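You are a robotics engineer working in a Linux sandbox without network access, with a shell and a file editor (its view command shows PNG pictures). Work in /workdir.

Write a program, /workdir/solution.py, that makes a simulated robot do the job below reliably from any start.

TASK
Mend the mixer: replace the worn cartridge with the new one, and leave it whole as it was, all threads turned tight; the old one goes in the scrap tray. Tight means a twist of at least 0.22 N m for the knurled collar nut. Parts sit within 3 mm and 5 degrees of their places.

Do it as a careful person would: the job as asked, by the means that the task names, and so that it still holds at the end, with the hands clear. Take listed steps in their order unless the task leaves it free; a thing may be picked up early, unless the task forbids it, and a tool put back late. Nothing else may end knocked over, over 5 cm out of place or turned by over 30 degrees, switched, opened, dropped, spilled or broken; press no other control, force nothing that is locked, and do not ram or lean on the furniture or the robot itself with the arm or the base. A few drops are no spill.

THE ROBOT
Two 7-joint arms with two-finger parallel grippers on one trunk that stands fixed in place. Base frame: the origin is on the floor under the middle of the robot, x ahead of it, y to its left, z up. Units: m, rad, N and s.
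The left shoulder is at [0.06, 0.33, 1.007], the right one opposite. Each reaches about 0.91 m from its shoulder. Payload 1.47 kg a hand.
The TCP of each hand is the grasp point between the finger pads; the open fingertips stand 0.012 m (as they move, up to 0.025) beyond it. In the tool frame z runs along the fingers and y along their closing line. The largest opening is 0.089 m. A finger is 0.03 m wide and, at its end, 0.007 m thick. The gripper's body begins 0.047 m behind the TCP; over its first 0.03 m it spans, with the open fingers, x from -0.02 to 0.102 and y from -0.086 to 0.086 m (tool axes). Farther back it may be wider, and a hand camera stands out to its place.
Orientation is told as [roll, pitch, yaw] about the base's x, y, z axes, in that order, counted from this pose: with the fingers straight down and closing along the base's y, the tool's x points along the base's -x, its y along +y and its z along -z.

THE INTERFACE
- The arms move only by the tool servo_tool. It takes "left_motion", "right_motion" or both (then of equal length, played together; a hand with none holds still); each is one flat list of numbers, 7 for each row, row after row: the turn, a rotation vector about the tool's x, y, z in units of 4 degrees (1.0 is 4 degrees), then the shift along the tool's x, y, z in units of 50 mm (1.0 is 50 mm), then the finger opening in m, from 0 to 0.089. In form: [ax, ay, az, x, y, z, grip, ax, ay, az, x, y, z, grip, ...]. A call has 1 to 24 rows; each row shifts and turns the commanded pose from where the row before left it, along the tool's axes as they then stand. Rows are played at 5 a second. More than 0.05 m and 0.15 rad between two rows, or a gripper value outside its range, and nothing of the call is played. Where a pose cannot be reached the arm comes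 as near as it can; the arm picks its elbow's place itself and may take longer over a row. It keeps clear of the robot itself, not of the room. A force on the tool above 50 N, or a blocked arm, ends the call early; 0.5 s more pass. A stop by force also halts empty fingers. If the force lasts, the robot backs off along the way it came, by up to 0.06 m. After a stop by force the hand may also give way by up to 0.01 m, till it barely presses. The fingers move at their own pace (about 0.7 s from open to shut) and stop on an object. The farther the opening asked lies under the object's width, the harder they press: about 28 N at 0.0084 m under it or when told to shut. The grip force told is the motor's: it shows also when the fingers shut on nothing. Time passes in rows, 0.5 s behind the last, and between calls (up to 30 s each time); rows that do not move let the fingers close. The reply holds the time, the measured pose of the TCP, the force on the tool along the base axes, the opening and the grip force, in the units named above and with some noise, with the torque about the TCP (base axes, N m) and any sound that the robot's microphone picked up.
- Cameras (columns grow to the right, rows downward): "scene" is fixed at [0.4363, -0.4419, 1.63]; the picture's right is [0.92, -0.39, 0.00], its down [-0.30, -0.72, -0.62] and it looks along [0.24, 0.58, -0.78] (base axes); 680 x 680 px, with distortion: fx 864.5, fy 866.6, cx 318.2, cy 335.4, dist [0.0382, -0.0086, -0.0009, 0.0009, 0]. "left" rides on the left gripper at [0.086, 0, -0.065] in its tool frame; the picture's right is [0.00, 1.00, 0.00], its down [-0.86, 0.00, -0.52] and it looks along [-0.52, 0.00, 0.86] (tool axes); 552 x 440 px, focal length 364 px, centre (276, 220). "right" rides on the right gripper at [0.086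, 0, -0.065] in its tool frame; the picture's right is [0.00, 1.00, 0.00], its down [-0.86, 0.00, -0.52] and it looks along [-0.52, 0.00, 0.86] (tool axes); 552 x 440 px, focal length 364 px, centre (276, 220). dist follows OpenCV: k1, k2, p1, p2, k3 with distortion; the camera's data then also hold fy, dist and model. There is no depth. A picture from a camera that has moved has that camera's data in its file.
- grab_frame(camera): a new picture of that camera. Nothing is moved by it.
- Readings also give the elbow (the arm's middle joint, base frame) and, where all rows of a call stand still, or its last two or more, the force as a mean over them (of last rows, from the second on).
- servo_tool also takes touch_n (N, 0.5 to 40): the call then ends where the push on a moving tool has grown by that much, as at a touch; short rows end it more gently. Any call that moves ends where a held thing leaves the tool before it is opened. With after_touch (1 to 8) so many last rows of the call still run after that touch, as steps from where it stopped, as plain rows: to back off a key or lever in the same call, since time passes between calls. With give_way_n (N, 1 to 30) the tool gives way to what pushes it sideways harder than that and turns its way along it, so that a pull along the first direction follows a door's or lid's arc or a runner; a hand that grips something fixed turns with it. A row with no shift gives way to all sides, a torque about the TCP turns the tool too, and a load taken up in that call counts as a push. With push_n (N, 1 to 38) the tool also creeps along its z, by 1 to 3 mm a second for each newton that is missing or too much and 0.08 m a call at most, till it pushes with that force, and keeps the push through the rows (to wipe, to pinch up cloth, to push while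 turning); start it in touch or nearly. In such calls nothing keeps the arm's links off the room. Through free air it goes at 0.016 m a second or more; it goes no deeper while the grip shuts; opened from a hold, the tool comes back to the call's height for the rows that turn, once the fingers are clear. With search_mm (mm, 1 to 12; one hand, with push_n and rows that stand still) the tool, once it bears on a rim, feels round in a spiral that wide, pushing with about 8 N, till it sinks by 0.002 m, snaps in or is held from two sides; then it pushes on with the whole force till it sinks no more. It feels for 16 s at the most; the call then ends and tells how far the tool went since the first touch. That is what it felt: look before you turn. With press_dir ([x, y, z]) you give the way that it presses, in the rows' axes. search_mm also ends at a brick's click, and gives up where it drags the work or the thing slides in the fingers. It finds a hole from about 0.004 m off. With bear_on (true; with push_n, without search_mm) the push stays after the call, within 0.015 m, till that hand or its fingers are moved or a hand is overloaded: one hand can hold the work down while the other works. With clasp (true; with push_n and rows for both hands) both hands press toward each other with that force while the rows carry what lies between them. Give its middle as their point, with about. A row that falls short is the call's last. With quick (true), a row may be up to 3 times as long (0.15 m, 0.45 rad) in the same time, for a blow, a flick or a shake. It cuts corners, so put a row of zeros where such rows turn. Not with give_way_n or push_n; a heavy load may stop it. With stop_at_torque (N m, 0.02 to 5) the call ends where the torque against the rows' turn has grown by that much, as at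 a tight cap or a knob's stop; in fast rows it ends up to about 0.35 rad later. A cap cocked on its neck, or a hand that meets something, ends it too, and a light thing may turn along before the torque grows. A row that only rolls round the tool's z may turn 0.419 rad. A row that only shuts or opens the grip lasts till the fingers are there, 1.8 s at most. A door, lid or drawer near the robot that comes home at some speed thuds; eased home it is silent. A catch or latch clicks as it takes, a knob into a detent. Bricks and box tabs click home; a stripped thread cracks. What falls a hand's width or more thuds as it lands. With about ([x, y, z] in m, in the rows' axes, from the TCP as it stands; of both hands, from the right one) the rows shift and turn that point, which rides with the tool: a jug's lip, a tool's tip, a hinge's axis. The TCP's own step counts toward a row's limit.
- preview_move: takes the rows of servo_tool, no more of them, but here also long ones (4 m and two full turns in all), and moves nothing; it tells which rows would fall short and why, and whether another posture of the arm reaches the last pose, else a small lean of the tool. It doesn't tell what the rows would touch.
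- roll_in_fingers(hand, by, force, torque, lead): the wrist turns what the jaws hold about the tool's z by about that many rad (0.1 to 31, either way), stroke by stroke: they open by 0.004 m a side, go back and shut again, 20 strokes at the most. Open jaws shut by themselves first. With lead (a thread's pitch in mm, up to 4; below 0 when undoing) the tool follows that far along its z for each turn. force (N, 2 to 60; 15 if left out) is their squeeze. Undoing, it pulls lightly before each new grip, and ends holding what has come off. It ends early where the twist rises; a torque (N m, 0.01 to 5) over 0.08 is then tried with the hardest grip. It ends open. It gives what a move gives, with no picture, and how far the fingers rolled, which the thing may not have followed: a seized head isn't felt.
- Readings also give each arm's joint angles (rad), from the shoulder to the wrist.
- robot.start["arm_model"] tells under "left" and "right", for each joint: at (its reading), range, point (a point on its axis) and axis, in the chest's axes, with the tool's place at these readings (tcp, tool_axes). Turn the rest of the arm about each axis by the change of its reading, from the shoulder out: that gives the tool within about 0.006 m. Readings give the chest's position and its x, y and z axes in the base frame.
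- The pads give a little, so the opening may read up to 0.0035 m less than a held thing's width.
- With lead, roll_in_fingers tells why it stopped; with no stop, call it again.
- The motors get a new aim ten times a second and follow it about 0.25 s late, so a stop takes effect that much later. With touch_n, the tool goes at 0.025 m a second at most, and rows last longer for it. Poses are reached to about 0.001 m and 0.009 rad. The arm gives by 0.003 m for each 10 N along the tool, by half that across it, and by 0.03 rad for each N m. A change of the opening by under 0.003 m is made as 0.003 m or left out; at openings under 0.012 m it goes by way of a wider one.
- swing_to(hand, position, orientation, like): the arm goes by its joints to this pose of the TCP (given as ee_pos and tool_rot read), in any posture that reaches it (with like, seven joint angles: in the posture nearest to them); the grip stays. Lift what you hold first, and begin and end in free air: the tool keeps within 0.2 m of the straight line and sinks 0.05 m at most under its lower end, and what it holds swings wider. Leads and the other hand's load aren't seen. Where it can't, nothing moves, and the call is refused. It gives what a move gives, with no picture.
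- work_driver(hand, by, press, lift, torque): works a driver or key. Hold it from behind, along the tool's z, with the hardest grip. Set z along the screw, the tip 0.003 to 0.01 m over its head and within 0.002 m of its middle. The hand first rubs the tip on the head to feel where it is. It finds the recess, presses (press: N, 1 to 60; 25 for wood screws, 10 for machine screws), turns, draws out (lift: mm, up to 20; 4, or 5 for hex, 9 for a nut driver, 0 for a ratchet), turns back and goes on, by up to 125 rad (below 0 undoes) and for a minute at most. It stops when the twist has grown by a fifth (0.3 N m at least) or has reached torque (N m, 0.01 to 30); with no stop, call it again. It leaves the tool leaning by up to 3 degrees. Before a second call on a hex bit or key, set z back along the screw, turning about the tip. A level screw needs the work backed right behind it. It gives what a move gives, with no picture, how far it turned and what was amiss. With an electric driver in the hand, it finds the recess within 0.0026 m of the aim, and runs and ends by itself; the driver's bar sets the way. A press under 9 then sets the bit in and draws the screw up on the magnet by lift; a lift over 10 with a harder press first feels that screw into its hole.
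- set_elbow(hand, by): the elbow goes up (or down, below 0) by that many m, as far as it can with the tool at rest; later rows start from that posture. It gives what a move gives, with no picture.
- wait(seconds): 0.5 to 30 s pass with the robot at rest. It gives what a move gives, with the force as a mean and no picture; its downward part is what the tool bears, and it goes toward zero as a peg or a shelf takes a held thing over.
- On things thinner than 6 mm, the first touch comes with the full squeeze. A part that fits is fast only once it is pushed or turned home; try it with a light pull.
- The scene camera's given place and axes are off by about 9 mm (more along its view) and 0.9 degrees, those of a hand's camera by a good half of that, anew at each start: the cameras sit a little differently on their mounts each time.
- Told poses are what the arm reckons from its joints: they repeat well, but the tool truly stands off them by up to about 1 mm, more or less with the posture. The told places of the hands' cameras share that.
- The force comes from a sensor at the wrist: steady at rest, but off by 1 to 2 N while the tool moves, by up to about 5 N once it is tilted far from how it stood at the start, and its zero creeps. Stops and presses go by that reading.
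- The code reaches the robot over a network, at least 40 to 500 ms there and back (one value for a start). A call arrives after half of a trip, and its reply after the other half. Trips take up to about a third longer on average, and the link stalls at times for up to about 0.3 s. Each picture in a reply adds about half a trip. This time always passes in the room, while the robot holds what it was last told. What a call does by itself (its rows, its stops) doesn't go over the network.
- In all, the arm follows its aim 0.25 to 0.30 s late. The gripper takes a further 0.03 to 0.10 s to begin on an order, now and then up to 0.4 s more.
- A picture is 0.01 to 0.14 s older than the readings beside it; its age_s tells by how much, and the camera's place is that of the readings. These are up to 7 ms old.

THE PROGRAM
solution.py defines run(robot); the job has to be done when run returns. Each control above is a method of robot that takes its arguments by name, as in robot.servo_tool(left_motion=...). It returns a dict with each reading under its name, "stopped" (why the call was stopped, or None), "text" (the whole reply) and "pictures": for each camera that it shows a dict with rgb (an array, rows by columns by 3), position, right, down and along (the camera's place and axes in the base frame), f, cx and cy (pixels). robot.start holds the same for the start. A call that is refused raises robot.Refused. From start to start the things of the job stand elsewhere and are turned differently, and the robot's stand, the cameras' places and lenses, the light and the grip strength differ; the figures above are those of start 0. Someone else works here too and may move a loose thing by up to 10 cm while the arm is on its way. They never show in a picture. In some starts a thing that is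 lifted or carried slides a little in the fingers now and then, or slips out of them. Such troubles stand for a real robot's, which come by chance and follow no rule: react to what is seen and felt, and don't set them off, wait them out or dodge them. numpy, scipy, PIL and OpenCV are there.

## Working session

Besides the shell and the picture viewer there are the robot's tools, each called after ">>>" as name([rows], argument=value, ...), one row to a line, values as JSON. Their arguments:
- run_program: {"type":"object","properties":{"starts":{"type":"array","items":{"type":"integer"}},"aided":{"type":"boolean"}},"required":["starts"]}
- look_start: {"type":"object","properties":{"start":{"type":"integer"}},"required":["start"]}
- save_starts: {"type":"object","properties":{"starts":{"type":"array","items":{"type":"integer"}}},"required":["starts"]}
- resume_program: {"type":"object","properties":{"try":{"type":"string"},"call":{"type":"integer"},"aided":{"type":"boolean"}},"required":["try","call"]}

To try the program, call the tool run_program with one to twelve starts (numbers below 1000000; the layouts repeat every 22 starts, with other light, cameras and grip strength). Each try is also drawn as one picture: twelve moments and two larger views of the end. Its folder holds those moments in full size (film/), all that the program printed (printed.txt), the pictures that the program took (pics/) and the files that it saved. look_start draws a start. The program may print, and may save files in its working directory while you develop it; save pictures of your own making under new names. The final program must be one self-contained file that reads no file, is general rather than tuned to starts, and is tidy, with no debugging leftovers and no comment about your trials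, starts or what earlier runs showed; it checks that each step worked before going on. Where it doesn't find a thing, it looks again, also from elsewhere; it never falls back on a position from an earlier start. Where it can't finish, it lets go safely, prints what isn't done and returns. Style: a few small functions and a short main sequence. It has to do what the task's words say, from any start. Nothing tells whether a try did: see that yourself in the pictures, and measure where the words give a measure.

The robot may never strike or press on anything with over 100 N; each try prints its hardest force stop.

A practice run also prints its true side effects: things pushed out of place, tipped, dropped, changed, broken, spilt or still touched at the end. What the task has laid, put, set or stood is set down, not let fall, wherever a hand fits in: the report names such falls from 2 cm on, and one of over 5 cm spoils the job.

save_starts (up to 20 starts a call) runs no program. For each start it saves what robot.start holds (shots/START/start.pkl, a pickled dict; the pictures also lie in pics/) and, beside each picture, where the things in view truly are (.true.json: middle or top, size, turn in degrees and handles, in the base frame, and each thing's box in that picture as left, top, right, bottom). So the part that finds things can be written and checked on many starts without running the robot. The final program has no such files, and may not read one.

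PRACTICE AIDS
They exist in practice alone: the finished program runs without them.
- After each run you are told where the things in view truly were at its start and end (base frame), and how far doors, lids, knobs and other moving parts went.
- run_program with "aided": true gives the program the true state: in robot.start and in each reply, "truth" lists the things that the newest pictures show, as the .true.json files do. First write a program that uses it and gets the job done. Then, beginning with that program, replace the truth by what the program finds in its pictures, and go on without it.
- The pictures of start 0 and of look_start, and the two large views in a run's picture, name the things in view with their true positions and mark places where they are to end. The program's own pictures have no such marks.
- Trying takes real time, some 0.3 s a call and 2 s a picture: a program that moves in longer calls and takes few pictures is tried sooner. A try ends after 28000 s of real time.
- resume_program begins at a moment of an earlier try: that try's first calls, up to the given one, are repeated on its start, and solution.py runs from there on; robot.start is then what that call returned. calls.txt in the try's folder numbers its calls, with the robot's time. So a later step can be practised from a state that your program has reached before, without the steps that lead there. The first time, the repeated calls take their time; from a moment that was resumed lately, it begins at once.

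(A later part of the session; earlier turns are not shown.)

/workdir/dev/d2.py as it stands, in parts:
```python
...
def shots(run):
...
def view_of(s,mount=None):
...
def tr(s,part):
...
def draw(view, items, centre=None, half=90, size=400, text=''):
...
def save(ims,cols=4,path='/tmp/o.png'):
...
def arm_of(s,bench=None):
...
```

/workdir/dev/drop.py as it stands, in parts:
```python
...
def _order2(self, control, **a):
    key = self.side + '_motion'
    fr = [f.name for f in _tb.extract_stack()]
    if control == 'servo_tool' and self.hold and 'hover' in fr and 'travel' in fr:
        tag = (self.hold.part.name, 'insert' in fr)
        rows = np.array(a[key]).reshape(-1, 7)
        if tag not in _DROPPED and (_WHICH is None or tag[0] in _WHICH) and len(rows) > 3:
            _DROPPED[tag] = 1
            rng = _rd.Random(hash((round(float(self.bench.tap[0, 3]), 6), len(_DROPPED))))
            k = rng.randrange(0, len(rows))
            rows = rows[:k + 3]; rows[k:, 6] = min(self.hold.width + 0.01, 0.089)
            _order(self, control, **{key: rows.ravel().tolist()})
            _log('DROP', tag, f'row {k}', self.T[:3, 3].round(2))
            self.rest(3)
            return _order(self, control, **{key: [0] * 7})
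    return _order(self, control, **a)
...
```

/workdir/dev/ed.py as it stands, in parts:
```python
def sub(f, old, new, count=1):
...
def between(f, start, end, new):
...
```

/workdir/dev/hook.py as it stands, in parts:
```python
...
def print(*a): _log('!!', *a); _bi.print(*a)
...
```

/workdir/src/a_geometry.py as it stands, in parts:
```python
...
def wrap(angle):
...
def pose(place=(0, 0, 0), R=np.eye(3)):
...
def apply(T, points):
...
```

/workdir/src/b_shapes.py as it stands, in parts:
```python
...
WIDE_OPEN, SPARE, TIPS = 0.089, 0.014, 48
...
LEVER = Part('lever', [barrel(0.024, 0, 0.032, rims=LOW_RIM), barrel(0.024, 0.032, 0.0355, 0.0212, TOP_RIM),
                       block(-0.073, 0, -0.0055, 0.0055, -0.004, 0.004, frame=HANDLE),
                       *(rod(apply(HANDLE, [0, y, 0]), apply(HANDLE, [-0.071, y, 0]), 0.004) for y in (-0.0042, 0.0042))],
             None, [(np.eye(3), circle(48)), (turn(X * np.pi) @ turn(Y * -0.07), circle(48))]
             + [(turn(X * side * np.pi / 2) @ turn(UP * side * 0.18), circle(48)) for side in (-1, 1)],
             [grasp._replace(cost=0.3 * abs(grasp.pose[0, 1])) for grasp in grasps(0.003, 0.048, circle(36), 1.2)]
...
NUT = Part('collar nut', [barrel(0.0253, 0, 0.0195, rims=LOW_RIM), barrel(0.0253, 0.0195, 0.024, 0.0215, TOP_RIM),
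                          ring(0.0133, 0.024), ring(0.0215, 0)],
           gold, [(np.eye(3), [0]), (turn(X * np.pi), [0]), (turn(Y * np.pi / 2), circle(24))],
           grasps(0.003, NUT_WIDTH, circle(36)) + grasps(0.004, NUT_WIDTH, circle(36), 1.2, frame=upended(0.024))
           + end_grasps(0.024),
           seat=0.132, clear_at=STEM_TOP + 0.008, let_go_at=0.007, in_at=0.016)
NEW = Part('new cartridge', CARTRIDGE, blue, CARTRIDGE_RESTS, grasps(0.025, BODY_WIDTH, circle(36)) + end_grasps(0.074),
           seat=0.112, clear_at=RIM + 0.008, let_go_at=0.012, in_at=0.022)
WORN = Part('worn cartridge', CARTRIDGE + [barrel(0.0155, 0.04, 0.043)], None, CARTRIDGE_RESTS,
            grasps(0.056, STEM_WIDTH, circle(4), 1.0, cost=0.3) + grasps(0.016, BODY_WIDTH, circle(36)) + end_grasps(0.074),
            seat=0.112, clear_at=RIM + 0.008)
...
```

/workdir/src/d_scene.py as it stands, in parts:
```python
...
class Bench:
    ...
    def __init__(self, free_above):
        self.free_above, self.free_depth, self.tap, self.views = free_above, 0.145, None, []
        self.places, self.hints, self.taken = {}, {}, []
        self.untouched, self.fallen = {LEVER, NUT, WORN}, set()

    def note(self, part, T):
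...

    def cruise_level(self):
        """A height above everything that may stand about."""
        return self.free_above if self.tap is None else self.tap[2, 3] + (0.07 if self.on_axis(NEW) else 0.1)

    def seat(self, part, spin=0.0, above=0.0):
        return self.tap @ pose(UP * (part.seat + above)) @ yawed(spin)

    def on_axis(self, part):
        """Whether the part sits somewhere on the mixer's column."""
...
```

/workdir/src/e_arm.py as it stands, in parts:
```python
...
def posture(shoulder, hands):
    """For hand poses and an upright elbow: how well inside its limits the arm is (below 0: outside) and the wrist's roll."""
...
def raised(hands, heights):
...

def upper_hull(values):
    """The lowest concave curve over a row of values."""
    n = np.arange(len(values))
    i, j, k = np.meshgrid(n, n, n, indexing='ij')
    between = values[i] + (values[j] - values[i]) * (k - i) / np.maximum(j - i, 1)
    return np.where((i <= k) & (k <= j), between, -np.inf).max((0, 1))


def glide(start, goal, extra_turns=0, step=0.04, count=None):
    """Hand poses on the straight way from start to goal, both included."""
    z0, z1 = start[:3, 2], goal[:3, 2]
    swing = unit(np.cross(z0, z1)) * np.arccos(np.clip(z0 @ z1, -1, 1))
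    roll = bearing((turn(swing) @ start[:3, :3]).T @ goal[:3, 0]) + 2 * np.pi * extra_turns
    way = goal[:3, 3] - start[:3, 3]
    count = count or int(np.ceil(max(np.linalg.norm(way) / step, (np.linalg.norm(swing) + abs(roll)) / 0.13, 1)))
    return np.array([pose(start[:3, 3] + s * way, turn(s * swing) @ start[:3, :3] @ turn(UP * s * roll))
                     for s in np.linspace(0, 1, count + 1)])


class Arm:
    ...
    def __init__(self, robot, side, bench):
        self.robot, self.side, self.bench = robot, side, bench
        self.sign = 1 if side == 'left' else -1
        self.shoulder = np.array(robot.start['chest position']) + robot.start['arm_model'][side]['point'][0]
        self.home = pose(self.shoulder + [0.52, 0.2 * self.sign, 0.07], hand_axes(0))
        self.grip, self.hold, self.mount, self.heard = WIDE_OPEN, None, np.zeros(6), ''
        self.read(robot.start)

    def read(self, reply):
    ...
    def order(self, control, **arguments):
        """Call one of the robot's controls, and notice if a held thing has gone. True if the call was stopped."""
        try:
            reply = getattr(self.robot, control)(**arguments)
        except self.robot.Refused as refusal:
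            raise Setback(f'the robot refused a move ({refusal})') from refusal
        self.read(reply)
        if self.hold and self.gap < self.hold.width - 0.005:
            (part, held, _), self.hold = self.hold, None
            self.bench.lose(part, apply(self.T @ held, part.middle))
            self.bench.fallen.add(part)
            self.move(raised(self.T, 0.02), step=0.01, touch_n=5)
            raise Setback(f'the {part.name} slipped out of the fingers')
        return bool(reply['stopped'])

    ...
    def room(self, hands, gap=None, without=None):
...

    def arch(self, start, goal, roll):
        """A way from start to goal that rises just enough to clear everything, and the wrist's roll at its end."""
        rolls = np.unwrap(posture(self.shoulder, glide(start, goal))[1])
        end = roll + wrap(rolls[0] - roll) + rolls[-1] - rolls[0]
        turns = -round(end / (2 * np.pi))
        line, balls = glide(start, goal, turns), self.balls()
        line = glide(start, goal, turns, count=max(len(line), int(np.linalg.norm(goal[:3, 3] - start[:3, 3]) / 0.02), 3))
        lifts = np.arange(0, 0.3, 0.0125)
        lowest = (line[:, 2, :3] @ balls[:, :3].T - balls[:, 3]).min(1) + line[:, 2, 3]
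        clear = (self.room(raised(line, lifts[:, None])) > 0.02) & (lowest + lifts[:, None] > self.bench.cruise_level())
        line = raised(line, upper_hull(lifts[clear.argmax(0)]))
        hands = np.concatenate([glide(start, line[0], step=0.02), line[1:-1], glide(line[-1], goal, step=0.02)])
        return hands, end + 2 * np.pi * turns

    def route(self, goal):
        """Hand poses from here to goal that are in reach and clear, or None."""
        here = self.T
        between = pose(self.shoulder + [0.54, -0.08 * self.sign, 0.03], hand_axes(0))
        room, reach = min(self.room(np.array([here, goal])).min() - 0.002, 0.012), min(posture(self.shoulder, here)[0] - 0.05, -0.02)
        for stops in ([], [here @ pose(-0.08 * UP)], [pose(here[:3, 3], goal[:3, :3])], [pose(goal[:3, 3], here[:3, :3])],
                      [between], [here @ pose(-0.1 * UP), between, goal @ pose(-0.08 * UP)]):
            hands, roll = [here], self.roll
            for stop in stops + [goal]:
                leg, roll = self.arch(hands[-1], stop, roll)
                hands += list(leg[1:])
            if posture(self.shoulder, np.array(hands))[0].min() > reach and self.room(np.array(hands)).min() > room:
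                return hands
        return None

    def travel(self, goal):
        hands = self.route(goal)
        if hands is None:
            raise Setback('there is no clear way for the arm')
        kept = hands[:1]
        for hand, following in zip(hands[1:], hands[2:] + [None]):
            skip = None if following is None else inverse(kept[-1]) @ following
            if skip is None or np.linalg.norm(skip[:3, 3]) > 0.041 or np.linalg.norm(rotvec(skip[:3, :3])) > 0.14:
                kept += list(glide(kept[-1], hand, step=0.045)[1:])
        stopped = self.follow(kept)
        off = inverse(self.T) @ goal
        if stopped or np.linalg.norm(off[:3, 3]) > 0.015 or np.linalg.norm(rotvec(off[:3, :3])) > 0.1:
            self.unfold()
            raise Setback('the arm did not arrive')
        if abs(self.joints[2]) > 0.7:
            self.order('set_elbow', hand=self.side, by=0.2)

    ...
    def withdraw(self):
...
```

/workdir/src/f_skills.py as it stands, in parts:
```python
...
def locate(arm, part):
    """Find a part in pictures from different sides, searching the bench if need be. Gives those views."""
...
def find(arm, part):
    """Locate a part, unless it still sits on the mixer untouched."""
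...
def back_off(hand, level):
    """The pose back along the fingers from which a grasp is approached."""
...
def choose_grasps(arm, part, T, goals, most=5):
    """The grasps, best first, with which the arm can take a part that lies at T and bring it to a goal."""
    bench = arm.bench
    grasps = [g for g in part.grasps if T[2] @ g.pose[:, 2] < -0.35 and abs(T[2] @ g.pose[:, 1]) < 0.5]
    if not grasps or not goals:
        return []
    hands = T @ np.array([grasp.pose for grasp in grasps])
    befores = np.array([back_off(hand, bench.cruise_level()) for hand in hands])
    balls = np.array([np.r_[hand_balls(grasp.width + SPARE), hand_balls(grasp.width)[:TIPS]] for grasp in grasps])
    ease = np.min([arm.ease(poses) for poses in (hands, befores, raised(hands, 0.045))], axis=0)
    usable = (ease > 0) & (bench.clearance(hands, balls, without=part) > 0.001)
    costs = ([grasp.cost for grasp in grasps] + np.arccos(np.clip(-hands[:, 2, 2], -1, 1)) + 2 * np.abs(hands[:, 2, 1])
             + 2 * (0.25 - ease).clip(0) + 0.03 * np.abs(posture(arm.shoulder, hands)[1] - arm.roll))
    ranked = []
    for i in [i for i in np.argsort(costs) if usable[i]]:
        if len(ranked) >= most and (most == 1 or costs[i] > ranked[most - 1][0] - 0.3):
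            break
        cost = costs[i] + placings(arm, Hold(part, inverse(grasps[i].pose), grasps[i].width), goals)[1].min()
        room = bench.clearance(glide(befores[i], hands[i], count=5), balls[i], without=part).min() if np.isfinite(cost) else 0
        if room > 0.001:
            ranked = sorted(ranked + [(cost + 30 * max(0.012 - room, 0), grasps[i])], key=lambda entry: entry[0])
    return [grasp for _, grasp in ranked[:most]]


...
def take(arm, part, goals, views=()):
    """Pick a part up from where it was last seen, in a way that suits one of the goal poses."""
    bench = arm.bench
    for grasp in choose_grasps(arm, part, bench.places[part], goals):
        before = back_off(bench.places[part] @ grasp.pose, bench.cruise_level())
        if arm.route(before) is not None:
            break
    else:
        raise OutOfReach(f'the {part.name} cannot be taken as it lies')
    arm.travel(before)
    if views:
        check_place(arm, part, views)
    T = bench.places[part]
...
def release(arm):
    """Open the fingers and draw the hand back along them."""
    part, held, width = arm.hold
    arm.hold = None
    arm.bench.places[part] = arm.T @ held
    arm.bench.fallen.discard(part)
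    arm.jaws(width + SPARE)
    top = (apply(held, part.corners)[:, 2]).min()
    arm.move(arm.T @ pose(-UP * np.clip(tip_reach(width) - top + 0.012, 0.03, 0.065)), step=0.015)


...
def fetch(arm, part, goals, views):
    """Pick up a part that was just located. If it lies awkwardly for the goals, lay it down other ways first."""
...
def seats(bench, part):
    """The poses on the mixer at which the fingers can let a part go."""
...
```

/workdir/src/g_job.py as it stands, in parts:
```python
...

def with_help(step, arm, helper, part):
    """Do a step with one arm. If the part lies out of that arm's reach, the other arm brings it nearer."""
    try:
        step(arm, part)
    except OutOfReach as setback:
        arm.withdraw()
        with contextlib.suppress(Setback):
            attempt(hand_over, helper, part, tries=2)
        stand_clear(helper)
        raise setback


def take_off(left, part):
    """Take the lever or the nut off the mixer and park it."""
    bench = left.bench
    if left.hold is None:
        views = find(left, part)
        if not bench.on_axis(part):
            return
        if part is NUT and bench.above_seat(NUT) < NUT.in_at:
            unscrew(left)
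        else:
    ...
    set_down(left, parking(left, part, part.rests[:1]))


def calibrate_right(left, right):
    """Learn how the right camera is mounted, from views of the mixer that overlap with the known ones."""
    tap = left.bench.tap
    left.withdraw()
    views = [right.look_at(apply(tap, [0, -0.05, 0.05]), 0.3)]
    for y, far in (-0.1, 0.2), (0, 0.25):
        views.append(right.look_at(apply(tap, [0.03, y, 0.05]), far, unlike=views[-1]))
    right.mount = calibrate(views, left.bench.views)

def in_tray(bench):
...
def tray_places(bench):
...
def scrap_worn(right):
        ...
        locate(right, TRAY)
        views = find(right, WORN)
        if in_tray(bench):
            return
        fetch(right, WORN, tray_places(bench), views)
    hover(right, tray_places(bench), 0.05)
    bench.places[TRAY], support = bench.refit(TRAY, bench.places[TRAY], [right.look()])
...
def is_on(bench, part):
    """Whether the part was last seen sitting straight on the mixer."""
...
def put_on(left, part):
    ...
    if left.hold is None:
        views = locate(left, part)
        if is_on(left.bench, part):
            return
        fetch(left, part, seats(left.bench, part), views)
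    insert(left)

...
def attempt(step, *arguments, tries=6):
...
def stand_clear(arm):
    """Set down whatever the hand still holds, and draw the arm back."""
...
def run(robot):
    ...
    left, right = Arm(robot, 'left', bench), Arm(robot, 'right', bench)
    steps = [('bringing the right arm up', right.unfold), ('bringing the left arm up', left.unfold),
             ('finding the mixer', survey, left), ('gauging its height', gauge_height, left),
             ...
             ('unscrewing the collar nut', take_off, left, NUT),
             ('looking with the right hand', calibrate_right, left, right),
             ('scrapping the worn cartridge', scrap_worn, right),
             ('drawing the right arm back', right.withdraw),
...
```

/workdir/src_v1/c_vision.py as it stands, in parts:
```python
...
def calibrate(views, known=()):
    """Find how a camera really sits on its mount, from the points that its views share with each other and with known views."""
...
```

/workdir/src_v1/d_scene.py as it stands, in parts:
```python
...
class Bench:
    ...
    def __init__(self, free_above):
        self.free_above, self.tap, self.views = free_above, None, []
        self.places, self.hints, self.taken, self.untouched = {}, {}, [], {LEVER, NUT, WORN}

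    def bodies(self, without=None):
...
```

```bash
cd /workdir && python3 - <<'E'
exec(open('dev/ed.py').read())
sub('d',"""        self.places, self.hints, self.taken = {}, {}, []
        self.untouched, self.fallen = {LEVER, NUT, WORN}, set()
""","""        self.places, self.hints, self.taken, self.untouched = {}, {}, [], {LEVER, NUT, WORN}
""")
sub('e',"            self.bench.fallen.add(part)\n","")
sub('f',"    arm.bench.fallen.discard(part)\n","")
between('d','    def cruise_level','    def seat','''    def cruise_level(self, without=None):
        """A height above everything that may stand about, also if someone has moved it."""
        if self.tap is None:
            return self.free_above
        loose = [height for part, height in [(NEW, 0.1), (LEVER, 0.07), (NUT, 0.06)] if part is not without and not self.on_axis(part)]
        return self.tap[2, 3] + max(loose, default=0.035)

''')
sub('f',"bench.cruise_level()","bench.cruise_level() + 0",0)
sub('f',"back_off(hand, bench.cruise_level() + 0)","back_off(hand, bench.cruise_level())")
sub('f',"@ grasp.pose, bench.cruise_level() + 0)","@ grasp.pose, bench.cruise_level())")
between('e','def upper_hull','def glide','''def skyline(values, slope):
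    """The lowest curve over a row of values that is level round each of them and then falls by slope a step."""
    apart = np.abs(np.subtract.outer(*[np.arange(len(values))] * 2))
    return (values - slope * (apart - 1).clip(0)).max(1)


''')
between('e','    def arch','    def route','''    def arch(self, start, goal, roll):
        """A way from start to goal that clears everything and keeps a load low, and the wrist's roll at its end."""
        rolls = np.unwrap(posture(self.shoulder, glide(start, goal))[1])
        end = roll + wrap(rolls[0] - roll) + rolls[-1] - rolls[0]
        turns = -round(end / (2 * np.pi))
        line, balls = glide(start, goal, turns), self.balls()
        line = glide(start, goal, turns, count=max(len(line), int(np.linalg.norm(goal[:3, 3] - start[:3, 3]) / 0.02), 3))
        lifts = np.arange(-14 if self.hold else 0, 24)[:, None] * 0.0125
        options = raised(line, lifts)
        lowest = (options[..., 2, :3] @ balls[:, :3].T - balls[:, 3]).min(-1) + options[..., 2, 3]
        clear = (self.room(options) > 0.02) & (lowest > self.bench.cruise_level(self.hold and self.hold.part))
        clear &= (lifts >= 0) | (posture(self.shoulder, options)[0] > 0.02)
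        needed = lifts[np.logical_and.accumulate(clear[::-1])[::-1].argmax(0), 0]
        needed[[0, -1]] = needed[[0, -1]].clip(0)
        line = raised(line, skyline(needed, 0.02))
        hands = np.concatenate([glide(start, line[0], step=0.02), line[1:-1], glide(line[-1], goal, step=0.02)])
        return hands, end + 2 * np.pi * turns

''')
sub('e',"""        kept = hands[:1]
""","""        kept, step = hands[:1], 0.025 if self.hold else 0.042
""")
sub('e',"np.linalg.norm(skip[:3, 3]) > 0.041 or","np.linalg.norm(skip[:3, 3]) > step or")
sub('e',"glide(kept[-1], hand, step=0.045)","glide(kept[-1], hand, step=step)")
sub('e',"self.grip, self.hold, self.mount, self.heard = WIDE_OPEN, None, np.zeros(6), ''","self.grip, self.hold, self.mount, self.heard, self.partner = WIDE_OPEN, None, np.zeros(6), '', None")
between('g','def with_help','def take_off','''@contextlib.contextmanager
def helped(arm, part):
    """If a part turns out to lie beyond this arm's reach, have the other arm bring it nearer for the next try."""
    try:
        yield
    except OutOfReach:
        arm.withdraw()
        with contextlib.suppress(Setback):
            attempt(hand_over, arm.partner, part, tries=2)
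        stand_clear(arm.partner)
        raise


''')
sub('g',"""        views = find(right, WORN)
        if in_tray(bench):
            return
        fetch(right, WORN, tray_places(bench), views)
""","""        with helped(right, WORN):
            views = find(right, WORN)
            if in_tray(bench) and not choose_grasps(right, WORN, bench.places[WORN], tray_places(bench), most=1):
                return
            fetch(right, WORN, tray_places(bench), views)
""")
sub('g',"""        views = locate(left, part)
        if is_on(left.bench, part):
            return
        fetch(left, part, seats(left.bench, part), views)
""","""        with helped(left, part):
            views = locate(left, part)
            if is_on(left.bench, part):
                return
            fetch(left, part, seats(left.bench, part), views)
""")
sub('g',"""        views = find(left, part)
        if not bench.on_axis(part):
""","""        with contextlib.suppress(OutOfReach):
            views = find(left, part)
        if not bench.on_axis(part):
""")
sub('g',"def calibrate_right(left, right):","def calibrate_right(right):")
sub('g',"""    tap = left.bench.tap
    left.withdraw()
""","""    tap = right.bench.tap
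""")
sub('g',"calibrate(views, left.bench.views)","calibrate(views, right.bench.views)")
sub('g',"""             ('looking with the right hand', calibrate_right, left, right),
""","""             ('drawing the left arm back', left.withdraw),
             ('looking with the right hand', calibrate_right, right),
""")
sub('g',"""    steps = [('bringing""","""    left.partner, right.partner = right, left
    steps = [('bringing""")
E
cat > dev/v4.py <<'E'
exec(open('/workdir/dev/d2.py').read())
S=shots('027_start55')
for i,s in enumerate(S[:-1]):
    n=S[i+1]
    if s['hold'] and n['hold'] and np.linalg.norm(s['tcp']-n['tcp'])>0.1:
        a=arm_of(s); t0=time.time(); H=np.array(a.route(pose(n['tcp'],n['R'])))
        low=[apply(h@a.hold.pose,a.hold.part.corners)[:,2].min()-0.74 for h in H]
        print(s['hold'][0][:5],round(time.time()-t0,2),(np.array(low)*100).round().astype(int).tolist())
E
python3 dev/v4.py; dev/build dev/drop.py
```

```text
lever 0.15 [19, 21, 22, 22, 22, 21, 20, 17, 15, 12, 11, 11, 12, 11, 12, 11, 11, 12, 11, 12, 11, 11, 11, 9, 7, 6, 4]
lever 0.28 [0, 2, 4, 6, 8, 10, 10, 11, 11, 11, 11, 12, 11, 11, 12, 11, 11, 11, 11, 12, 11, 11, 11, 11, 12, 11, 11, 11, 11, 12, 11, 12, 11, 11, 14, 16, 18, 21, 21, 22, 21, 22, 22, 20, 19]
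colla 0.16 [19, 21, 22, 21, 21, 20, 18, 15, 13, 11, 12, 11, 12, 11, 12, 11, 12, 11, 12, 11, 12, 11, 12, 11, 12, 11, 10, 9, 7, 6, 4]
new c 0.11 [2, 4, 5, 7, 8, 9, 9, 9, 9, 8, 10, 13, 15, 16, 17, 18, 18, 18, 17]
colla 0.14 [2, 4, 5, 7, 8, 9, 8, 9, 8, 8, 9, 8, 9, 8, 8, 9, 8, 9, 9, 9, 12, 14, 17, 20, 21, 21, 22, 22, 20]
lever 0.12 [2, 3, 4, 5, 5, 5, 6, 5, 6, 6, 5, 6, 6, 5, 6, 8, 11, 14, 17, 19, 20, 21, 22, 22, 20]
1641 solution.py
```

```bash
cd /workdir && python3 - <<'E'
exec(open('dev/ed.py').read())
sub('e','''        lowest = (options[..., 2, :3] @ balls[:, :3].T - balls[:, 3]).min(-1) + options[..., 2, 3]
        clear = (self.room(options) > 0.02) & (lowest > self.bench.cruise_level(self.hold and self.hold.part))
        clear &= (lifts >= 0) | (posture(self.shoulder, options)[0] > 0.02)
        needed = lifts[np.logical_and.accumulate(clear[::-1])[::-1].argmax(0), 0]
''','''        clear = (self.room(options) > 0.018) & ((lifts >= 0) | (posture(self.shoulder, options)[0] > 0.02))
        lowest = (line[:, 2, :3] @ balls[:, :3].T - balls[:, 3]).min(1) + line[:, 2, 3]
        needed = np.maximum(lifts[np.logical_and.accumulate(clear[::-1])[::-1].argmax(0), 0],
                            self.bench.cruise_level(self.hold and self.hold.part) - lowest)
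''')
sub('e',"np.arange(-14 if self.hold else 0, 24)[:, None] * 0.0125","np.arange(-18 if self.hold else 0, 30)[:, None] * 0.01")
E
python3 dev/v4.py | head -3; sed -i 's/k = rng.randrange(0, len(rows))/k = rng.randrange(0, min(len(rows), 22))/' dev/drop.py; dev/build dev/drop.py
```

```text
lever 0.21 [19, 20, 21, 22, 21, 20, 18, 16, 14, 11, 11, 11, 11, 11, 11, 11, 11, 11, 11, 11, 11, 11, 10, 8, 6, 4]
lever 0.4 [0, 2, 4, 6, 8, 10, 10, 10, 10, 10, 10, 10, 10, 10, 10, 10, 10, 11, 11, 11, 11, 11, 11, 11, 11, 11, 11, 11, 11, 11, 11, 11, 11, 11, 13, 16, 17, 20, 20, 21, 22, 21, 22, 20, 19]
colla 0.23 [19, 20, 21, 22, 21, 21, 18, 15, 13, 11, 11, 11, 11, 11, 11, 11, 11, 11, 11, 11, 11, 11, 11, 11, 11, 11, 10, 8, 6, 4]
1641 solution.py
```

>>> run_program(starts=[66,67,68,69,70,71,72,73], aided=true)

```text
start 66: the program ran to its end; ended at 1609 s after 541 calls; force stops 0; side effects: tap worn was dropped, not set down; picture: runs/029_start66/film.png
truly, at the start (base frame, m): new cartridge middle [0.575, 0.206, 0.777], turned -23.0 degrees; knurled collar nut middle [0.68, 0.12, 0.884], turned -90.0 degrees; tap lever middle [0.644, 0.12, 0.921], turned -90.0 degrees; scrap tray inside top [0.755, -0.112, 0.756], turned -90.0 degrees
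truly, at the end (base frame, m): new cartridge middle [0.575, 0.206, 0.777], turned -23.0 degrees; knurled collar nut middle [0.671, 0.186, 0.802], turned -169.0 degrees; tap lever middle [0.701, 0.349, 0.773], turned -99.0 degrees; worn cartridge middle [0.726, -0.002, 0.784], turned -146.0 degrees; scrap tray inside top [0.755, -0.115, 0.756], turned -89.0 degrees
the lever slipped out of the fingers; trying again
the collar nut slipped out of the fingers; trying again
the worn cartridge slipped out of the fingers; trying again
the worn cartridge cannot be taken as it lies; trying again
the worn cartridge cannot be taken as it lies; giving up
the worn cartridge cannot be taken as it lies; trying again
the worn cartridge cannot be taken as it lies; trying again
the worn cartridge cannot be taken as it lies; giving up
the worn cartridge cannot be taken as it lies; trying again
the worn cartridge cannot be taken as it lies; trying again
the worn cartridge cannot be taken as it lies; giving up
the worn cartridge cannot be taken as it lies; trying again
the worn cartridge cannot be taken as it lies; trying again
the worn cartridge cannot be taken as it lies; giving up
the worn cartridge cannot be taken as it lies; trying again
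the worn cartridge cannot be taken as it lies; trying again
the worn cartridge cannot be taken as it lies; giving up
the worn cartridge cannot be taken as it lies; giving up
not done: scrapping the worn cartridge, drawing the right arm back, fitting the new cartridge, tightening the collar nut, refitting the lever

start 67: the program ran to its end; ended at 758 s after 346 calls; force stops 0; side effects: none; picture: runs/029_start67/film.png
truly, at the start (base frame, m): new cartridge middle [0.556, 0.276, 0.758], turned -93.0 degrees; knurled collar nut middle [0.68, 0.07, 0.884], turned -90.0 degrees; tap lever middle [0.644, 0.07, 0.921], turned -90.0 degrees; scrap tray inside top [0.755, -0.162, 0.756], turned -90.0 degrees
truly, at the end (base frame, m): new cartridge middle [0.832, 0.092, 0.758], turned 154.0 degrees; knurled collar nut middle [0.659, 0.261, 0.764], turned 166.0 degrees; tap lever middle [0.643, 0.137, 0.812], turned -81.0 degrees; worn cartridge middle [0.755, -0.162, 0.793], turned -120.0 degrees; scrap tray inside top [0.755, -0.162, 0.756], turned -90.0 degrees
the lever slipped out of the fingers; trying again
the collar nut slipped out of the fingers; trying again
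the worn cartridge slipped out of the fingers; trying again
the new cartridge slipped out of the fingers; trying again
the new cartridge cannot be taken as it lies; trying again
the new cartridge cannot be taken as it lies; giving up
the new cartridge cannot be taken as it lies; trying again
the new cartridge cannot be taken as it lies; trying again
the new cartridge cannot be taken as it lies; giving up
the new cartridge cannot be taken as it lies; trying again
the new cartridge cannot be taken as it lies; trying again
the new cartridge cannot be taken as it lies; giving up
the new cartridge cannot be taken as it lies; trying again
the new cartridge cannot be taken as it lies; trying again
the new cartridge cannot be taken as it lies; giving up
the new cartridge cannot be taken as it lies; trying again
the new cartridge cannot be taken as it lies; trying again
the new cartridge cannot be taken as it lies; giving up
the new cartridge cannot be taken as it lies; giving up
not done: fitting the new cartridge, tightening the collar nut, refitting the lever

start 68: the program ran to its end; ended at 800 s after 329 calls; force stops 0; side effects: tap worn was dropped, not set down; picture: runs/029_start68/film.png
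truly, at the start (base frame, m): new cartridge middle [0.681, 0.233, 0.789], turned 108.0 degrees; knurled collar nut middle [0.68, 0.07, 0.884], turned -90.0 degrees; tap lever middle [0.644, 0.07, 0.921], turned -90.0 degrees; scrap tray inside top [0.755, -0.162, 0.756], turned -90.0 degrees
truly, at the end (base frame, m): new cartridge middle [0.698, 0.269, 0.788], turned 97.0 degrees; knurled collar nut middle [0.632, 0.371, 0.76], turned -63.0 degrees; tap lever middle [0.613, 0.262, 0.764], turned 81.0 degrees; worn cartridge middle [0.783, -0.01, 0.77], turned -79.0 degrees; scrap tray inside top [0.755, -0.162, 0.756], turned -90.0 degrees
the lever slipped out of the fingers; trying again
the collar nut slipped out of the fingers; trying again
the worn cartridge slipped out of the fingers; trying again
the worn cartridge cannot be taken as it lies; trying again
the worn cartridge cannot be taken as it lies; giving up
the worn cartridge cannot be taken as it lies; trying again
the worn cartridge cannot be taken as it lies; trying again
the worn cartridge cannot be taken as it lies; giving up
the worn cartridge cannot be taken as it lies; trying again
the worn cartridge cannot be taken as it lies; trying again
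the worn cartridge cannot be taken as it lies; giving up
the worn cartridge cannot be taken as it lies; trying again
the worn cartridge cannot be taken as it lies; trying again
the worn cartridge cannot be taken as it lies; giving up
the worn cartridge cannot be taken as it lies; trying again
the worn cartridge cannot be taken as it lies; trying again
the worn cartridge cannot be taken as it lies; giving up
the worn cartridge cannot be taken as it lies; giving up
not done: scrapping the worn cartridge, drawing the right arm back, fitting the new cartridge, tightening the collar nut, refitting the lever

start 69: the program ran to its end; ended at 822 s after 326 calls; force stops 0; side effects: tap worn was dropped, not set down; picture: runs/029_start69/film.png
truly, at the start (base frame, m): new cartridge middle [0.572, 0.121, 0.777], turned 122.0 degrees; knurled collar nut middle [0.68, 0.07, 0.884], turned -90.0 degrees; tap lever middle [0.644, 0.07, 0.921], turned -90.0 degrees; scrap tray inside top [0.755, -0.162, 0.756], turned -90.0 degrees
truly, at the end (base frame, m): new cartridge middle [0.572, 0.121, 0.777], turned 122.0 degrees; knurled collar nut middle [0.668, 0.136, 0.802], turned -161.0 degrees; tap lever middle [0.643, 0.195, 0.768], turned 110.0 degrees; worn cartridge middle [0.868, -0.048, 0.758], turned -21.0 degrees; scrap tray inside top [0.755, -0.162, 0.756], turned -90.0 degrees
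truly, parts that move: laser bracket slides from 0 (shut) to 160 (open) mm: -0 at the start, -0 to -0 on the way, -0 at the end
the lever slipped out of the fingers; trying again
the collar nut slipped out of the fingers; trying again
the worn cartridge slipped out of the fingers; trying again
the worn cartridge cannot be taken as it lies; trying again
the worn cartridge cannot be taken as it lies; giving up
the worn cartridge cannot be taken as it lies; trying again
the worn cartridge cannot be taken as it lies; trying again
the worn cartridge cannot be taken as it lies; giving up
the worn cartridge cannot be taken as it lies; trying again
the worn cartridge cannot be taken as it lies; trying again
the worn cartridge cannot be taken as it lies; giving up
the worn cartridge cannot be taken as it lies; trying again
the worn cartridge cannot be taken as it lies; trying again
the worn cartridge cannot be taken as it lies; giving up
the worn cartridge cannot be taken as it lies; trying again
the worn cartridge cannot be taken as it lies; trying again
the worn cartridge cannot be taken as it lies; giving up
the worn cartridge cannot be taken as it lies; giving up
not done: scrapping the worn cartridge, drawing the right arm back, fitting the new cartridge, tightening the collar nut, refitting the lever

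start 70: the program ran to its end; ended at 1265 s after 706 calls; force stops 0; side effects: none; picture: runs/029_start70/film.png
truly, at the start (base frame, m): new cartridge middle [0.561, 0.371, 0.757], turned 94.0 degrees; knurled collar nut middle [0.68, 0.12, 0.884], turned -90.0 degrees; tap lever middle [0.644, 0.12, 0.921], turned -90.0 degrees; scrap tray inside top [0.755, -0.112, 0.756], turned -90.0 degrees; mixer tap middle [0.68, 0.076, 0.819], turned -90.0 degrees
truly, at the end (base frame, m): new cartridge middle [0.68, 0.12, 0.889], turned -94.0 degrees; knurled collar nut middle [0.68, 0.121, 0.885], turned 132.0 degrees; tap lever middle [0.638, 0.556, 0.758], turned 79.0 degrees
truly, parts that move: laser bracket slides from 0 (shut) to 160 (open) mm: -0 at the start, -0 to -0 on the way, -0 at the end
the lever slipped out of the fingers; trying again
the collar nut slipped out of the fingers; trying again
the worn cartridge slipped out of the fingers; trying again
the new cartridge slipped out of the fingers; trying again
the collar nut slipped out of the fingers; trying again
the lever slipped out of the fingers; trying again
the lever does not go in; trying again
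the lever does not go in; trying again
the lever does not go in; trying again
the lever does not go in; trying again
the lever does not go in; giving up
not done: refitting the lever

start 71: the program ran to its end; ended at 209 s after 98 calls; force stops 0; side effects: none; picture: runs/029_start71/film.png
truly, at the start (base frame, m): new cartridge middle [0.57, 0.207, 0.777], turned 88.0 degrees; knurled collar nut middle [0.68, 0.07, 0.884], turned -90.0 degrees; tap lever middle [0.644, 0.07, 0.921], turned -90.0 degrees; scrap tray inside top [0.755, -0.162, 0.756], turned -90.0 degrees
truly, at the end (base frame, m): new cartridge middle [0.57, 0.207, 0.777], turned 88.0 degrees; knurled collar nut middle [0.68, 0.07, 0.884], turned -90.0 degrees; tap lever middle [0.644, 0.07, 0.921], turned -90.0 degrees; scrap tray inside top [0.755, -0.162, 0.756], turned -90.0 degrees
there is no clear way for the arm; trying again
there is no clear way for the arm; trying again
there is no clear way for the arm; trying again
there is no clear way for the arm; trying again
there is no clear way for the arm; trying again
there is no clear way for the arm; giving up
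not done: finding the mixer, gauging its height, taking the lever off, unscrewing the collar nut, drawing the left arm back, looking with the right hand, scrapping the worn cartridge, drawing the right arm back, fitting the new cartridge, tightening the collar nut, refitting the lever

start 72: the program ran to its end; ended at 806 s after 308 calls; force stops 0; side effects: tap worn was dropped, not set down; picture: runs/029_start72/film.png
truly, at the start (base frame, m): new cartridge middle [0.574, 0.312, 0.757], turned 79.0 degrees; knurled collar nut middle [0.68, 0.07, 0.884], turned -90.0 degrees; tap lever middle [0.644, 0.07, 0.921], turned -90.0 degrees; scrap tray inside top [0.755, -0.162, 0.756], turned -90.0 degrees
truly, at the end (base frame, m): new cartridge middle [0.574, 0.312, 0.757], turned 79.0 degrees; knurled collar nut middle [0.668, 0.139, 0.802], turned -165.0 degrees; tap lever middle [0.65, 0.197, 0.768], turned 112.0 degrees; worn cartridge middle [0.866, 0.007, 0.758], turned 157.0 degrees; scrap tray inside top [0.755, -0.162, 0.756], turned -90.0 degrees
the lever slipped out of the fingers; trying again
the collar nut slipped out of the fingers; trying again
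the worn cartridge slipped out of the fingers; trying again
the worn cartridge cannot be taken as it lies; trying again
the worn cartridge cannot be taken as it lies; giving up
the worn cartridge cannot be taken as it lies; trying again
the worn cartridge cannot be taken as it lies; trying again
the worn cartridge cannot be taken as it lies; giving up
the worn cartridge cannot be taken as it lies; trying again
the worn cartridge cannot be taken as it lies; trying again
the worn cartridge cannot be taken as it lies; giving up
the worn cartridge cannot be taken as it lies; trying again
the worn cartridge cannot be taken as it lies; trying again
the worn cartridge cannot be taken as it lies; giving up
the worn cartridge cannot be taken as it lies; trying again
the worn cartridge cannot be taken as it lies; trying again
the worn cartridge cannot be taken as it lies; giving up
the worn cartridge cannot be taken as it lies; giving up
not done: scrapping the worn cartridge, drawing the right arm back, fitting the new cartridge, tightening the collar nut, refitting the lever

start 73: the program ran to its end; ended at 1076 s after 605 calls; force stops 0; side effects: none; picture: runs/029_start73/film.png
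truly, at the start (base frame, m): new cartridge middle [0.579, 0.266, 0.777], turned 152.0 degrees; knurled collar nut middle [0.68, 0.12, 0.884], turned -90.0 degrees; tap lever middle [0.644, 0.12, 0.921], turned -90.0 degrees; scrap tray inside top [0.755, -0.112, 0.756], turned -90.0 degrees
truly, at the end (base frame, m): new cartridge middle [0.68, 0.12, 0.889], turned 89.0 degrees; knurled collar nut middle [0.68, 0.12, 0.885], turned -141.0 degrees; tap lever middle [0.57, 0.475, 0.757], turned 133.0 degrees; worn cartridge middle [0.757, -0.118, 0.774], turned 61.0 degrees; scrap tray inside top [0.755, -0.112, 0.756], turned -90.0 degrees
the lever slipped out of the fingers; trying again
the collar nut slipped out of the fingers; trying again
the worn cartridge slipped out of the fingers; trying again
the worn cartridge cannot be taken as it lies; trying again
the new cartridge slipped out of the fingers; trying again
the collar nut slipped out of the fingers; trying again
the lever cannot be brought to its place as it is held; trying again
the lever cannot be brought to its place as it is held; trying again
the lever cannot be brought to its place as it is held; trying again
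the lever cannot be brought to its place as it is held; trying again
the lever cannot be brought to its place as it is held; trying again
the lever cannot be brought to its place as it is held; giving up
not done: refitting the lever
```

```bash
cd /workdir; dev/drops 029 | grep -v '^$'
```

```text
== 029_start66
106 lever, False row 9 [0.67 0.25 0.87] !s -> lever [0.701, 0.349, 0.773] y-99 t90 cpu316.3
775 collar nut, False row 4 [0.67 0.21 0.93] !s -> collar [0.671, 0.186, 0.802] y-169 t0 0.57]
862 worn, False row 9 [ 0.74 -0.07 0.93] !s -> worn true [0.726, -0.002, 0.784] y-146 cpu67.6 !C !C !C !C !C !C !C !C !C !C !C !C !C !C !C
== 029_start67
96 lever, False row 4 [0.67 0.15 0.94] !s -> lever [0.643, 0.136, 0.812] y-81 t0 0.48]
216 collar nut, False row 10 [0.65 0.24 0.88] !s -> collar [0.659, 0.261, 0.764] y166 t180 0.41]
289 worn, False row 7 [ 0.73 -0.1 0.94] !s -> worn true [0.731, -0.055, 0.788] y-98 0.3]
390 new, True row 19 [0.65 0.13 0.93] !s -> new true [0.832, 0.092, 0.758] y154 cpu2.0 !C !C !C !C !C !C !C !C !C !C !C !C !C !C !C
== 029_start68
107 lever, False row 10 [0.66 0.22 0.88] !s -> lever [0.613, 0.262, 0.764] y81 t180 cpu5.0
243 collar nut, False row 14 [0.64 0.32 0.87] !s -> collar [0.632, 0.371, 0.76] y-63 t155 cpu7.9
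345 worn, False row 4 [ 0.71 -0.05 0.96] !s -> worn true [0.783, -0.01, 0.77] y-79 cpu2.1 !C !C !C !C !C !C !C !C !C !C !C !C !C !C !C
== 029_start69
102 lever, False row 16 [0.65 0.33 0.88] !s -> lever [0.643, 0.195, 0.768] y110 t177 cpu3.3
230 collar nut, False row 3 [0.67 0.15 0.94] !s -> collar [0.668, 0.136, 0.802] y-161 t180 0.45]
305 worn, False row 4 [ 0.72 -0.04 0.96] !s -> worn true [0.868, -0.048, 0.758] y-21 cpu2.8 !C !C !C !C !C !C !C !C !C !C !C !C !C !C !C
== 029_start70
102 lever, False row 15 [0.66 0.39 0.87] !s -> lever [0.618, 0.313, 0.769] y-62 t18 cpu9.7
233 collar nut, False row 14 [0.71 0.37 0.88] !s -> collar [0.699, 0.313, 0.768] y165 t9 0.62]
313 worn, False row 14 [ 0.75 -0.11 0.9 ] !s -> worn true [0.766, -0.122, 0.792] y-121 0.47]
427 new, True row 3 [0.57 0.34 0.85] !s -> new true [0.579, 0.388, 0.757] y74 0.54]
556 collar nut, True row 8 [0.69 0.2 0.92] !s -> collar [0.693, 0.258, 0.769] y165 t12 0.6]
788 lever, True row 16 [0.68 0.13 0.98] !s -> lever [0.648, 0.295, 0.769] y18 t175 cpu3.4 STOP ! the lever does not go in; trying again ! the lever does not go in; trying again ! the lever does not go in; trying again ! the lever does not go in; trying again ! the lever does not go in; giving up
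== 029_start71
 !here is no clear way for the arm; trying again !here is no clear way for the arm; trying again !there is no clear way for the arm; trying again !there is no clear way for the arm; trying again !there is no clear way for the arm; trying again !there is no clear way for the arm; giving up
== 029_start72
105 lever, False row 14 [0.65 0.33 0.88] !s -> lever [0.644, 0.196, 0.768] y110 t176 cpu3.2
224 collar nut, False row 5 [0.66 0.16 0.91] !s -> collar [0.668, 0.139, 0.802] y-165 t0 0.58]
296 worn, False row 2 [ 0.7 -0.01 0.96] !s -> worn true [0.866, 0.007, 0.758] y157 cpu3.1 !C !C !C !C !C !C !C !C !C !C !C !C !C !C !C
== 029_start73
110 lever, False row 21 [0.65 0.5 0.86] !s -> lever [0.569, 0.475, 0.757] y133 t175 cpu3.3
257 collar nut, False row 19 [0.72 0.46 0.87] !s -> collar [0.719, 0.599, 0.752] y165 t180 0.48]
341 worn, False row 1 [0.7 0.05 0.97] !s -> worn true [0.863, 0.097, 0.758] y155 cpu6.6 !C
598 new, True row 4 [0.62 0.21 0.87] !s -> new true [0.519, 0.166, 0.758] y18 0.59] STOP
784 collar nut, True row 16 [0.69 0.22 0.93] !s -> collar [0.7, 0.25, 0.769] y-126 t13 0.56] STOP ! the lever cannot be brought to its place as it is ! the lever cannot be brought to its place as it is ! the lever cannot be brought to its place as it is ! the lever cannot be brought to its place as it is ! the lever cannot be brought to its place as it is ! the lever cannot be brought to its place as it is
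```

```bash
cd /workdir; dev/lg 029_start71 150 | head -5; cat runs/029_start71/calls.txt | cut -c1-60 | sed -n '1,24p' | awk '{printf "%s | ", $0}' | cut -c1-900; echo; dev/lg 029_start70 170 | tail -32 | head -22;  dev/lg 029_start73 170 | tail -19 | head -9
```

```text
44 !! there is no clear way for the arm; trying again
76 !! there is no clear way for the arm; trying again
108 !! there is no clear way for the arm; trying again
139 !! there is no clear way for the arm; trying again
171 !! there is no clear way for the arm; trying again
1 0.9 s servo_tool | 2 4.1 s swing_to | 3 5.1 s servo_tool | 4 8.3 s swing_to | 5 11.3 s servo_tool | 6 12.3 s servo_tool | 7 12.5 s grab_frame | 8 18.4 s servo_tool | 9 19.4 s servo_tool | 10 19.6 s grab_frame | 11 27.4 s servo_tool | 12 31.4 s servo_tool | 13 32.3 s servo_tool | 14 32.6 s grab_frame | 15 37.1 s servo_tool | 16 38.1 s servo_tool | 17 38.3 s grab_frame | 18 43.0 s servo_tool | 19 44.0 s servo_tool | 20 44.2 s grab_frame | 21 47.9 s servo_tool | 22 48.8 s servo_tool | 23 49.1 s grab_frame | 24 54.8 s servo_tool | 

1116 inspect[88] lever true [0.717, 0.112, 0.932] y76 t1 err [-70.3 8.9 -1.2] y-90 t1 in hand [20.6 34.9 10.6] sup 0.43 
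1121 !! the lever does not go in; trying again
1122 inspect[89] lever true [0.717, 0.112, 0.965] y76 t1 err [-70. 9.7 -0.9] y-91 t1 in hand [19.9 34.7 9.7] sup 0.48 
1124 inspect[90] lever true [0.714, 0.113, 0.969] y78 t0 err [-69.4 8.3 -1.9] y-91 t0 in hand [19.7 34.6 8.8] sup 0.46 
1132 inspect[91] lever true [0.714, 0.113, 0.935] y79 t1 err [-70.3 7.6 -2.1] y-91 t0 in hand [19.9 34.7 8.3] sup 0.43 
1150 search 18s [-0.0003, 0.0023, -0.0022] 
1150 inspect[92] lever true [0.715, 0.116, 0.932] y80 t1 err [-70.4 7.3 -2.1] y-91 t1 in hand [19.8 34.6 8.2] sup 0.44 
1156 search 6s [-0.0028, -0.0003, 0.0001] : it sank and bears again, or is held from two sides
1157 inspect[93] lever true [0.713, 0.117, 0.933] y82 t2 err [-70.7 4.8 -3.7] y-89 t2 in hand [19.5 34.4 7.8] sup 0.47 
1163 !! the lever does not go in; trying again
1164 inspect[94] lever true [0.712, 0.117, 0.967] y82 t2 err [-69.9 5.2 -4.1] y-90 t2 in hand [19.3 34.5 7.7] sup 0.51 
1166 inspect[95] lever true [0.716, 0.115, 0.97] y82 t0 err [-70.8 6. -2. ] y-92 t0 in hand [19. 34.3 6.6] sup 0.52 
1173 inspect[96] lever true [0.716, 0.115, 0.934] y83 t1 err [-70.9 5.6 -2.6] y-91 t1 in hand [18.9 34.1 6. ] sup 0.48 
1191 search 18s [-0.0007, 0.0024, -0.0009] 
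1191 inspect[97] lever true [0.714, 0.117, 0.933] y83 t2 err [-70.4 6.3 -3.3] y-92 t1 in hand [18.9 34.2 6.2] sup 0.48 
1198 search 6s [-0.0015, 0.0003, 0.0] : it sank and bears again, or is held from two sides
1198 inspect[98] lever true [0.713, 0.118, 0.933] y83 t2 err [-70.8 5. -3.6] y-91 t2 in hand [19.1 34.2 6.2] sup 0.48 
1204 !! the lever does not go in; trying again
1205 inspect[99] lever true [0.713, 0.118, 0.966] y83 t2 err [-70.6 5.6 -3.6] y-91 t2 in hand [19.1 34.1 6.2] sup 0.49 
1207 inspect[100] lever true [0.716, 0.116, 0.969] y84 t0 err [-70.9 3.5 -1. ] y-90 t0 in hand [19.1 34.4 6.2] sup 0.51 
1214 inspect[101] lever true [0.715, 0.117, 0.932] y84 t0 err [-70.4 3.3 -1.4] y-90 t0 in hand [18.9 34.2 6.2] sup 0.46 
1231 search 18s [0.0008, 0.0025, -0.0005] 
1018 locate[73] lever true [0.569, 0.475, 0.757] y133 t175 err [15.9 57.6 -4.9] y-164 t175 sup [0.46, 0.45] 
1018 next_stop[73] stop 24 cpu3.9
1048 take[74] l p[0.5846 0.4844 0.7949] lean41 roll1.00/0.92 g0.0472 
1049 inspect[75] lever true [0.569, 0.475, 0.777] y133 t175 err [ 12.1 51.9 -11.5] y-163 t167 in hand [-5.6 26.9 44. ] sup 0.20 
1049 !! the lever cannot be brought to its place as it is held; trying again
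1051 inspect[76] lever true [0.569, 0.475, 0.777] y133 t175 err [ 12.2 52. -11. ] y-163 t168 in hand [-6. 26.8 43.7] sup 0.24 
1051 !! the lever cannot be brought to its place as it is held; trying again
1053 inspect[77] lever true [0.569, 0.475, 0.777] y133 t175 err [ 12.1 51.9 -11.1] y-163 t168 in hand [-5.8 26.8 43.7] sup 0.24 
1053 !! the lever cannot be brought to its place as it is held; trying again
```

```bash
cd /workdir && dev/lg 029_start70 170 | grep -A12 "^788" | cut -c1-150; cat > dev/v5.py <<'E'
exec(open('/workdir/dev/d2.py').read())
ims=[]
for run,ii in [('029_start73',(72,73,74)),('029_start70',eval(sys.argv[1]))]:
    S=shots(run)
    for i in ii:
        s=S[i]; v=view_of(s); c=tr(s,LEVER)['centre']; T=S[i+1]['places'].get('lever', s['places'].get('lever'))
        ims.append(draw(v,[(LEVER.shape,T)] if T is not None else [],c,half=150,size=320,text=f'{run[-2:]} {i}'))
save(ims,4)
E
python3 dev/v5.py "(58,59,60,64,65)"
```

```text
788 ~ heard: thud 
788 DROP ('lever', True) row 16 [0.68 0.13 0.98]
792 !! the lever slipped out of the fingers; trying again
804 locate[58] lever true [0.648, 0.295, 0.769] y18 t175 err [ 37. -59.1 -5. ] y46 t176 sup [0.62, 0.42] cpu3.4
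804 next_stop[58] stop 24 cpu3.3
825 take[59] l p[0.6604 0.2597 0.8077] lean20 roll-0.88/-0.89 g0.0475 
826 inspect[60] lever true [0.649, 0.295, 0.789] y17 t175 err [ 36.1 -58.7 -5.1] y46 t175 in hand [ 2.8 35. 21.8] sup 0.27 
835 inspect[61] lever true [0.674, 0.511, 0.828] y-150 t90 err [-53.9 -32.8 -28.4] y-59 t90 in hand [ 3.6 35.1 22.9] sup 0.18 
844 inspect[62] lever true [0.672, 0.51, 0.791] y-151 t90 err [-51. -32.5 -36.6] y-59 t66 in hand [ 2.7 36.2 25.6] sup 0.18 
847 release[62] l p[0.6175 0.5496 0.7836] lean67 roll2.44/2.57 g0.0619 
1002 locate[77] lever true [0.679, 0.541, 0.758] y63 t90 err [-33.3 -62.7 -1.8] y-27 t90 sup [0.31, 0.2] cpu99.1
1002 next_stop[77] direct 
1029 take[78] l p[0.6474 0.5135 0.8046] lean26 roll0.52/0.44 g0.0475 
1030 inspect[79] lever true [0.679, 0.541, 0.78] y62 t90 err [-32.8 -61.2 -2.3] y-27 t90 in hand [21.8 35.1 13.8] sup 0.59 
```

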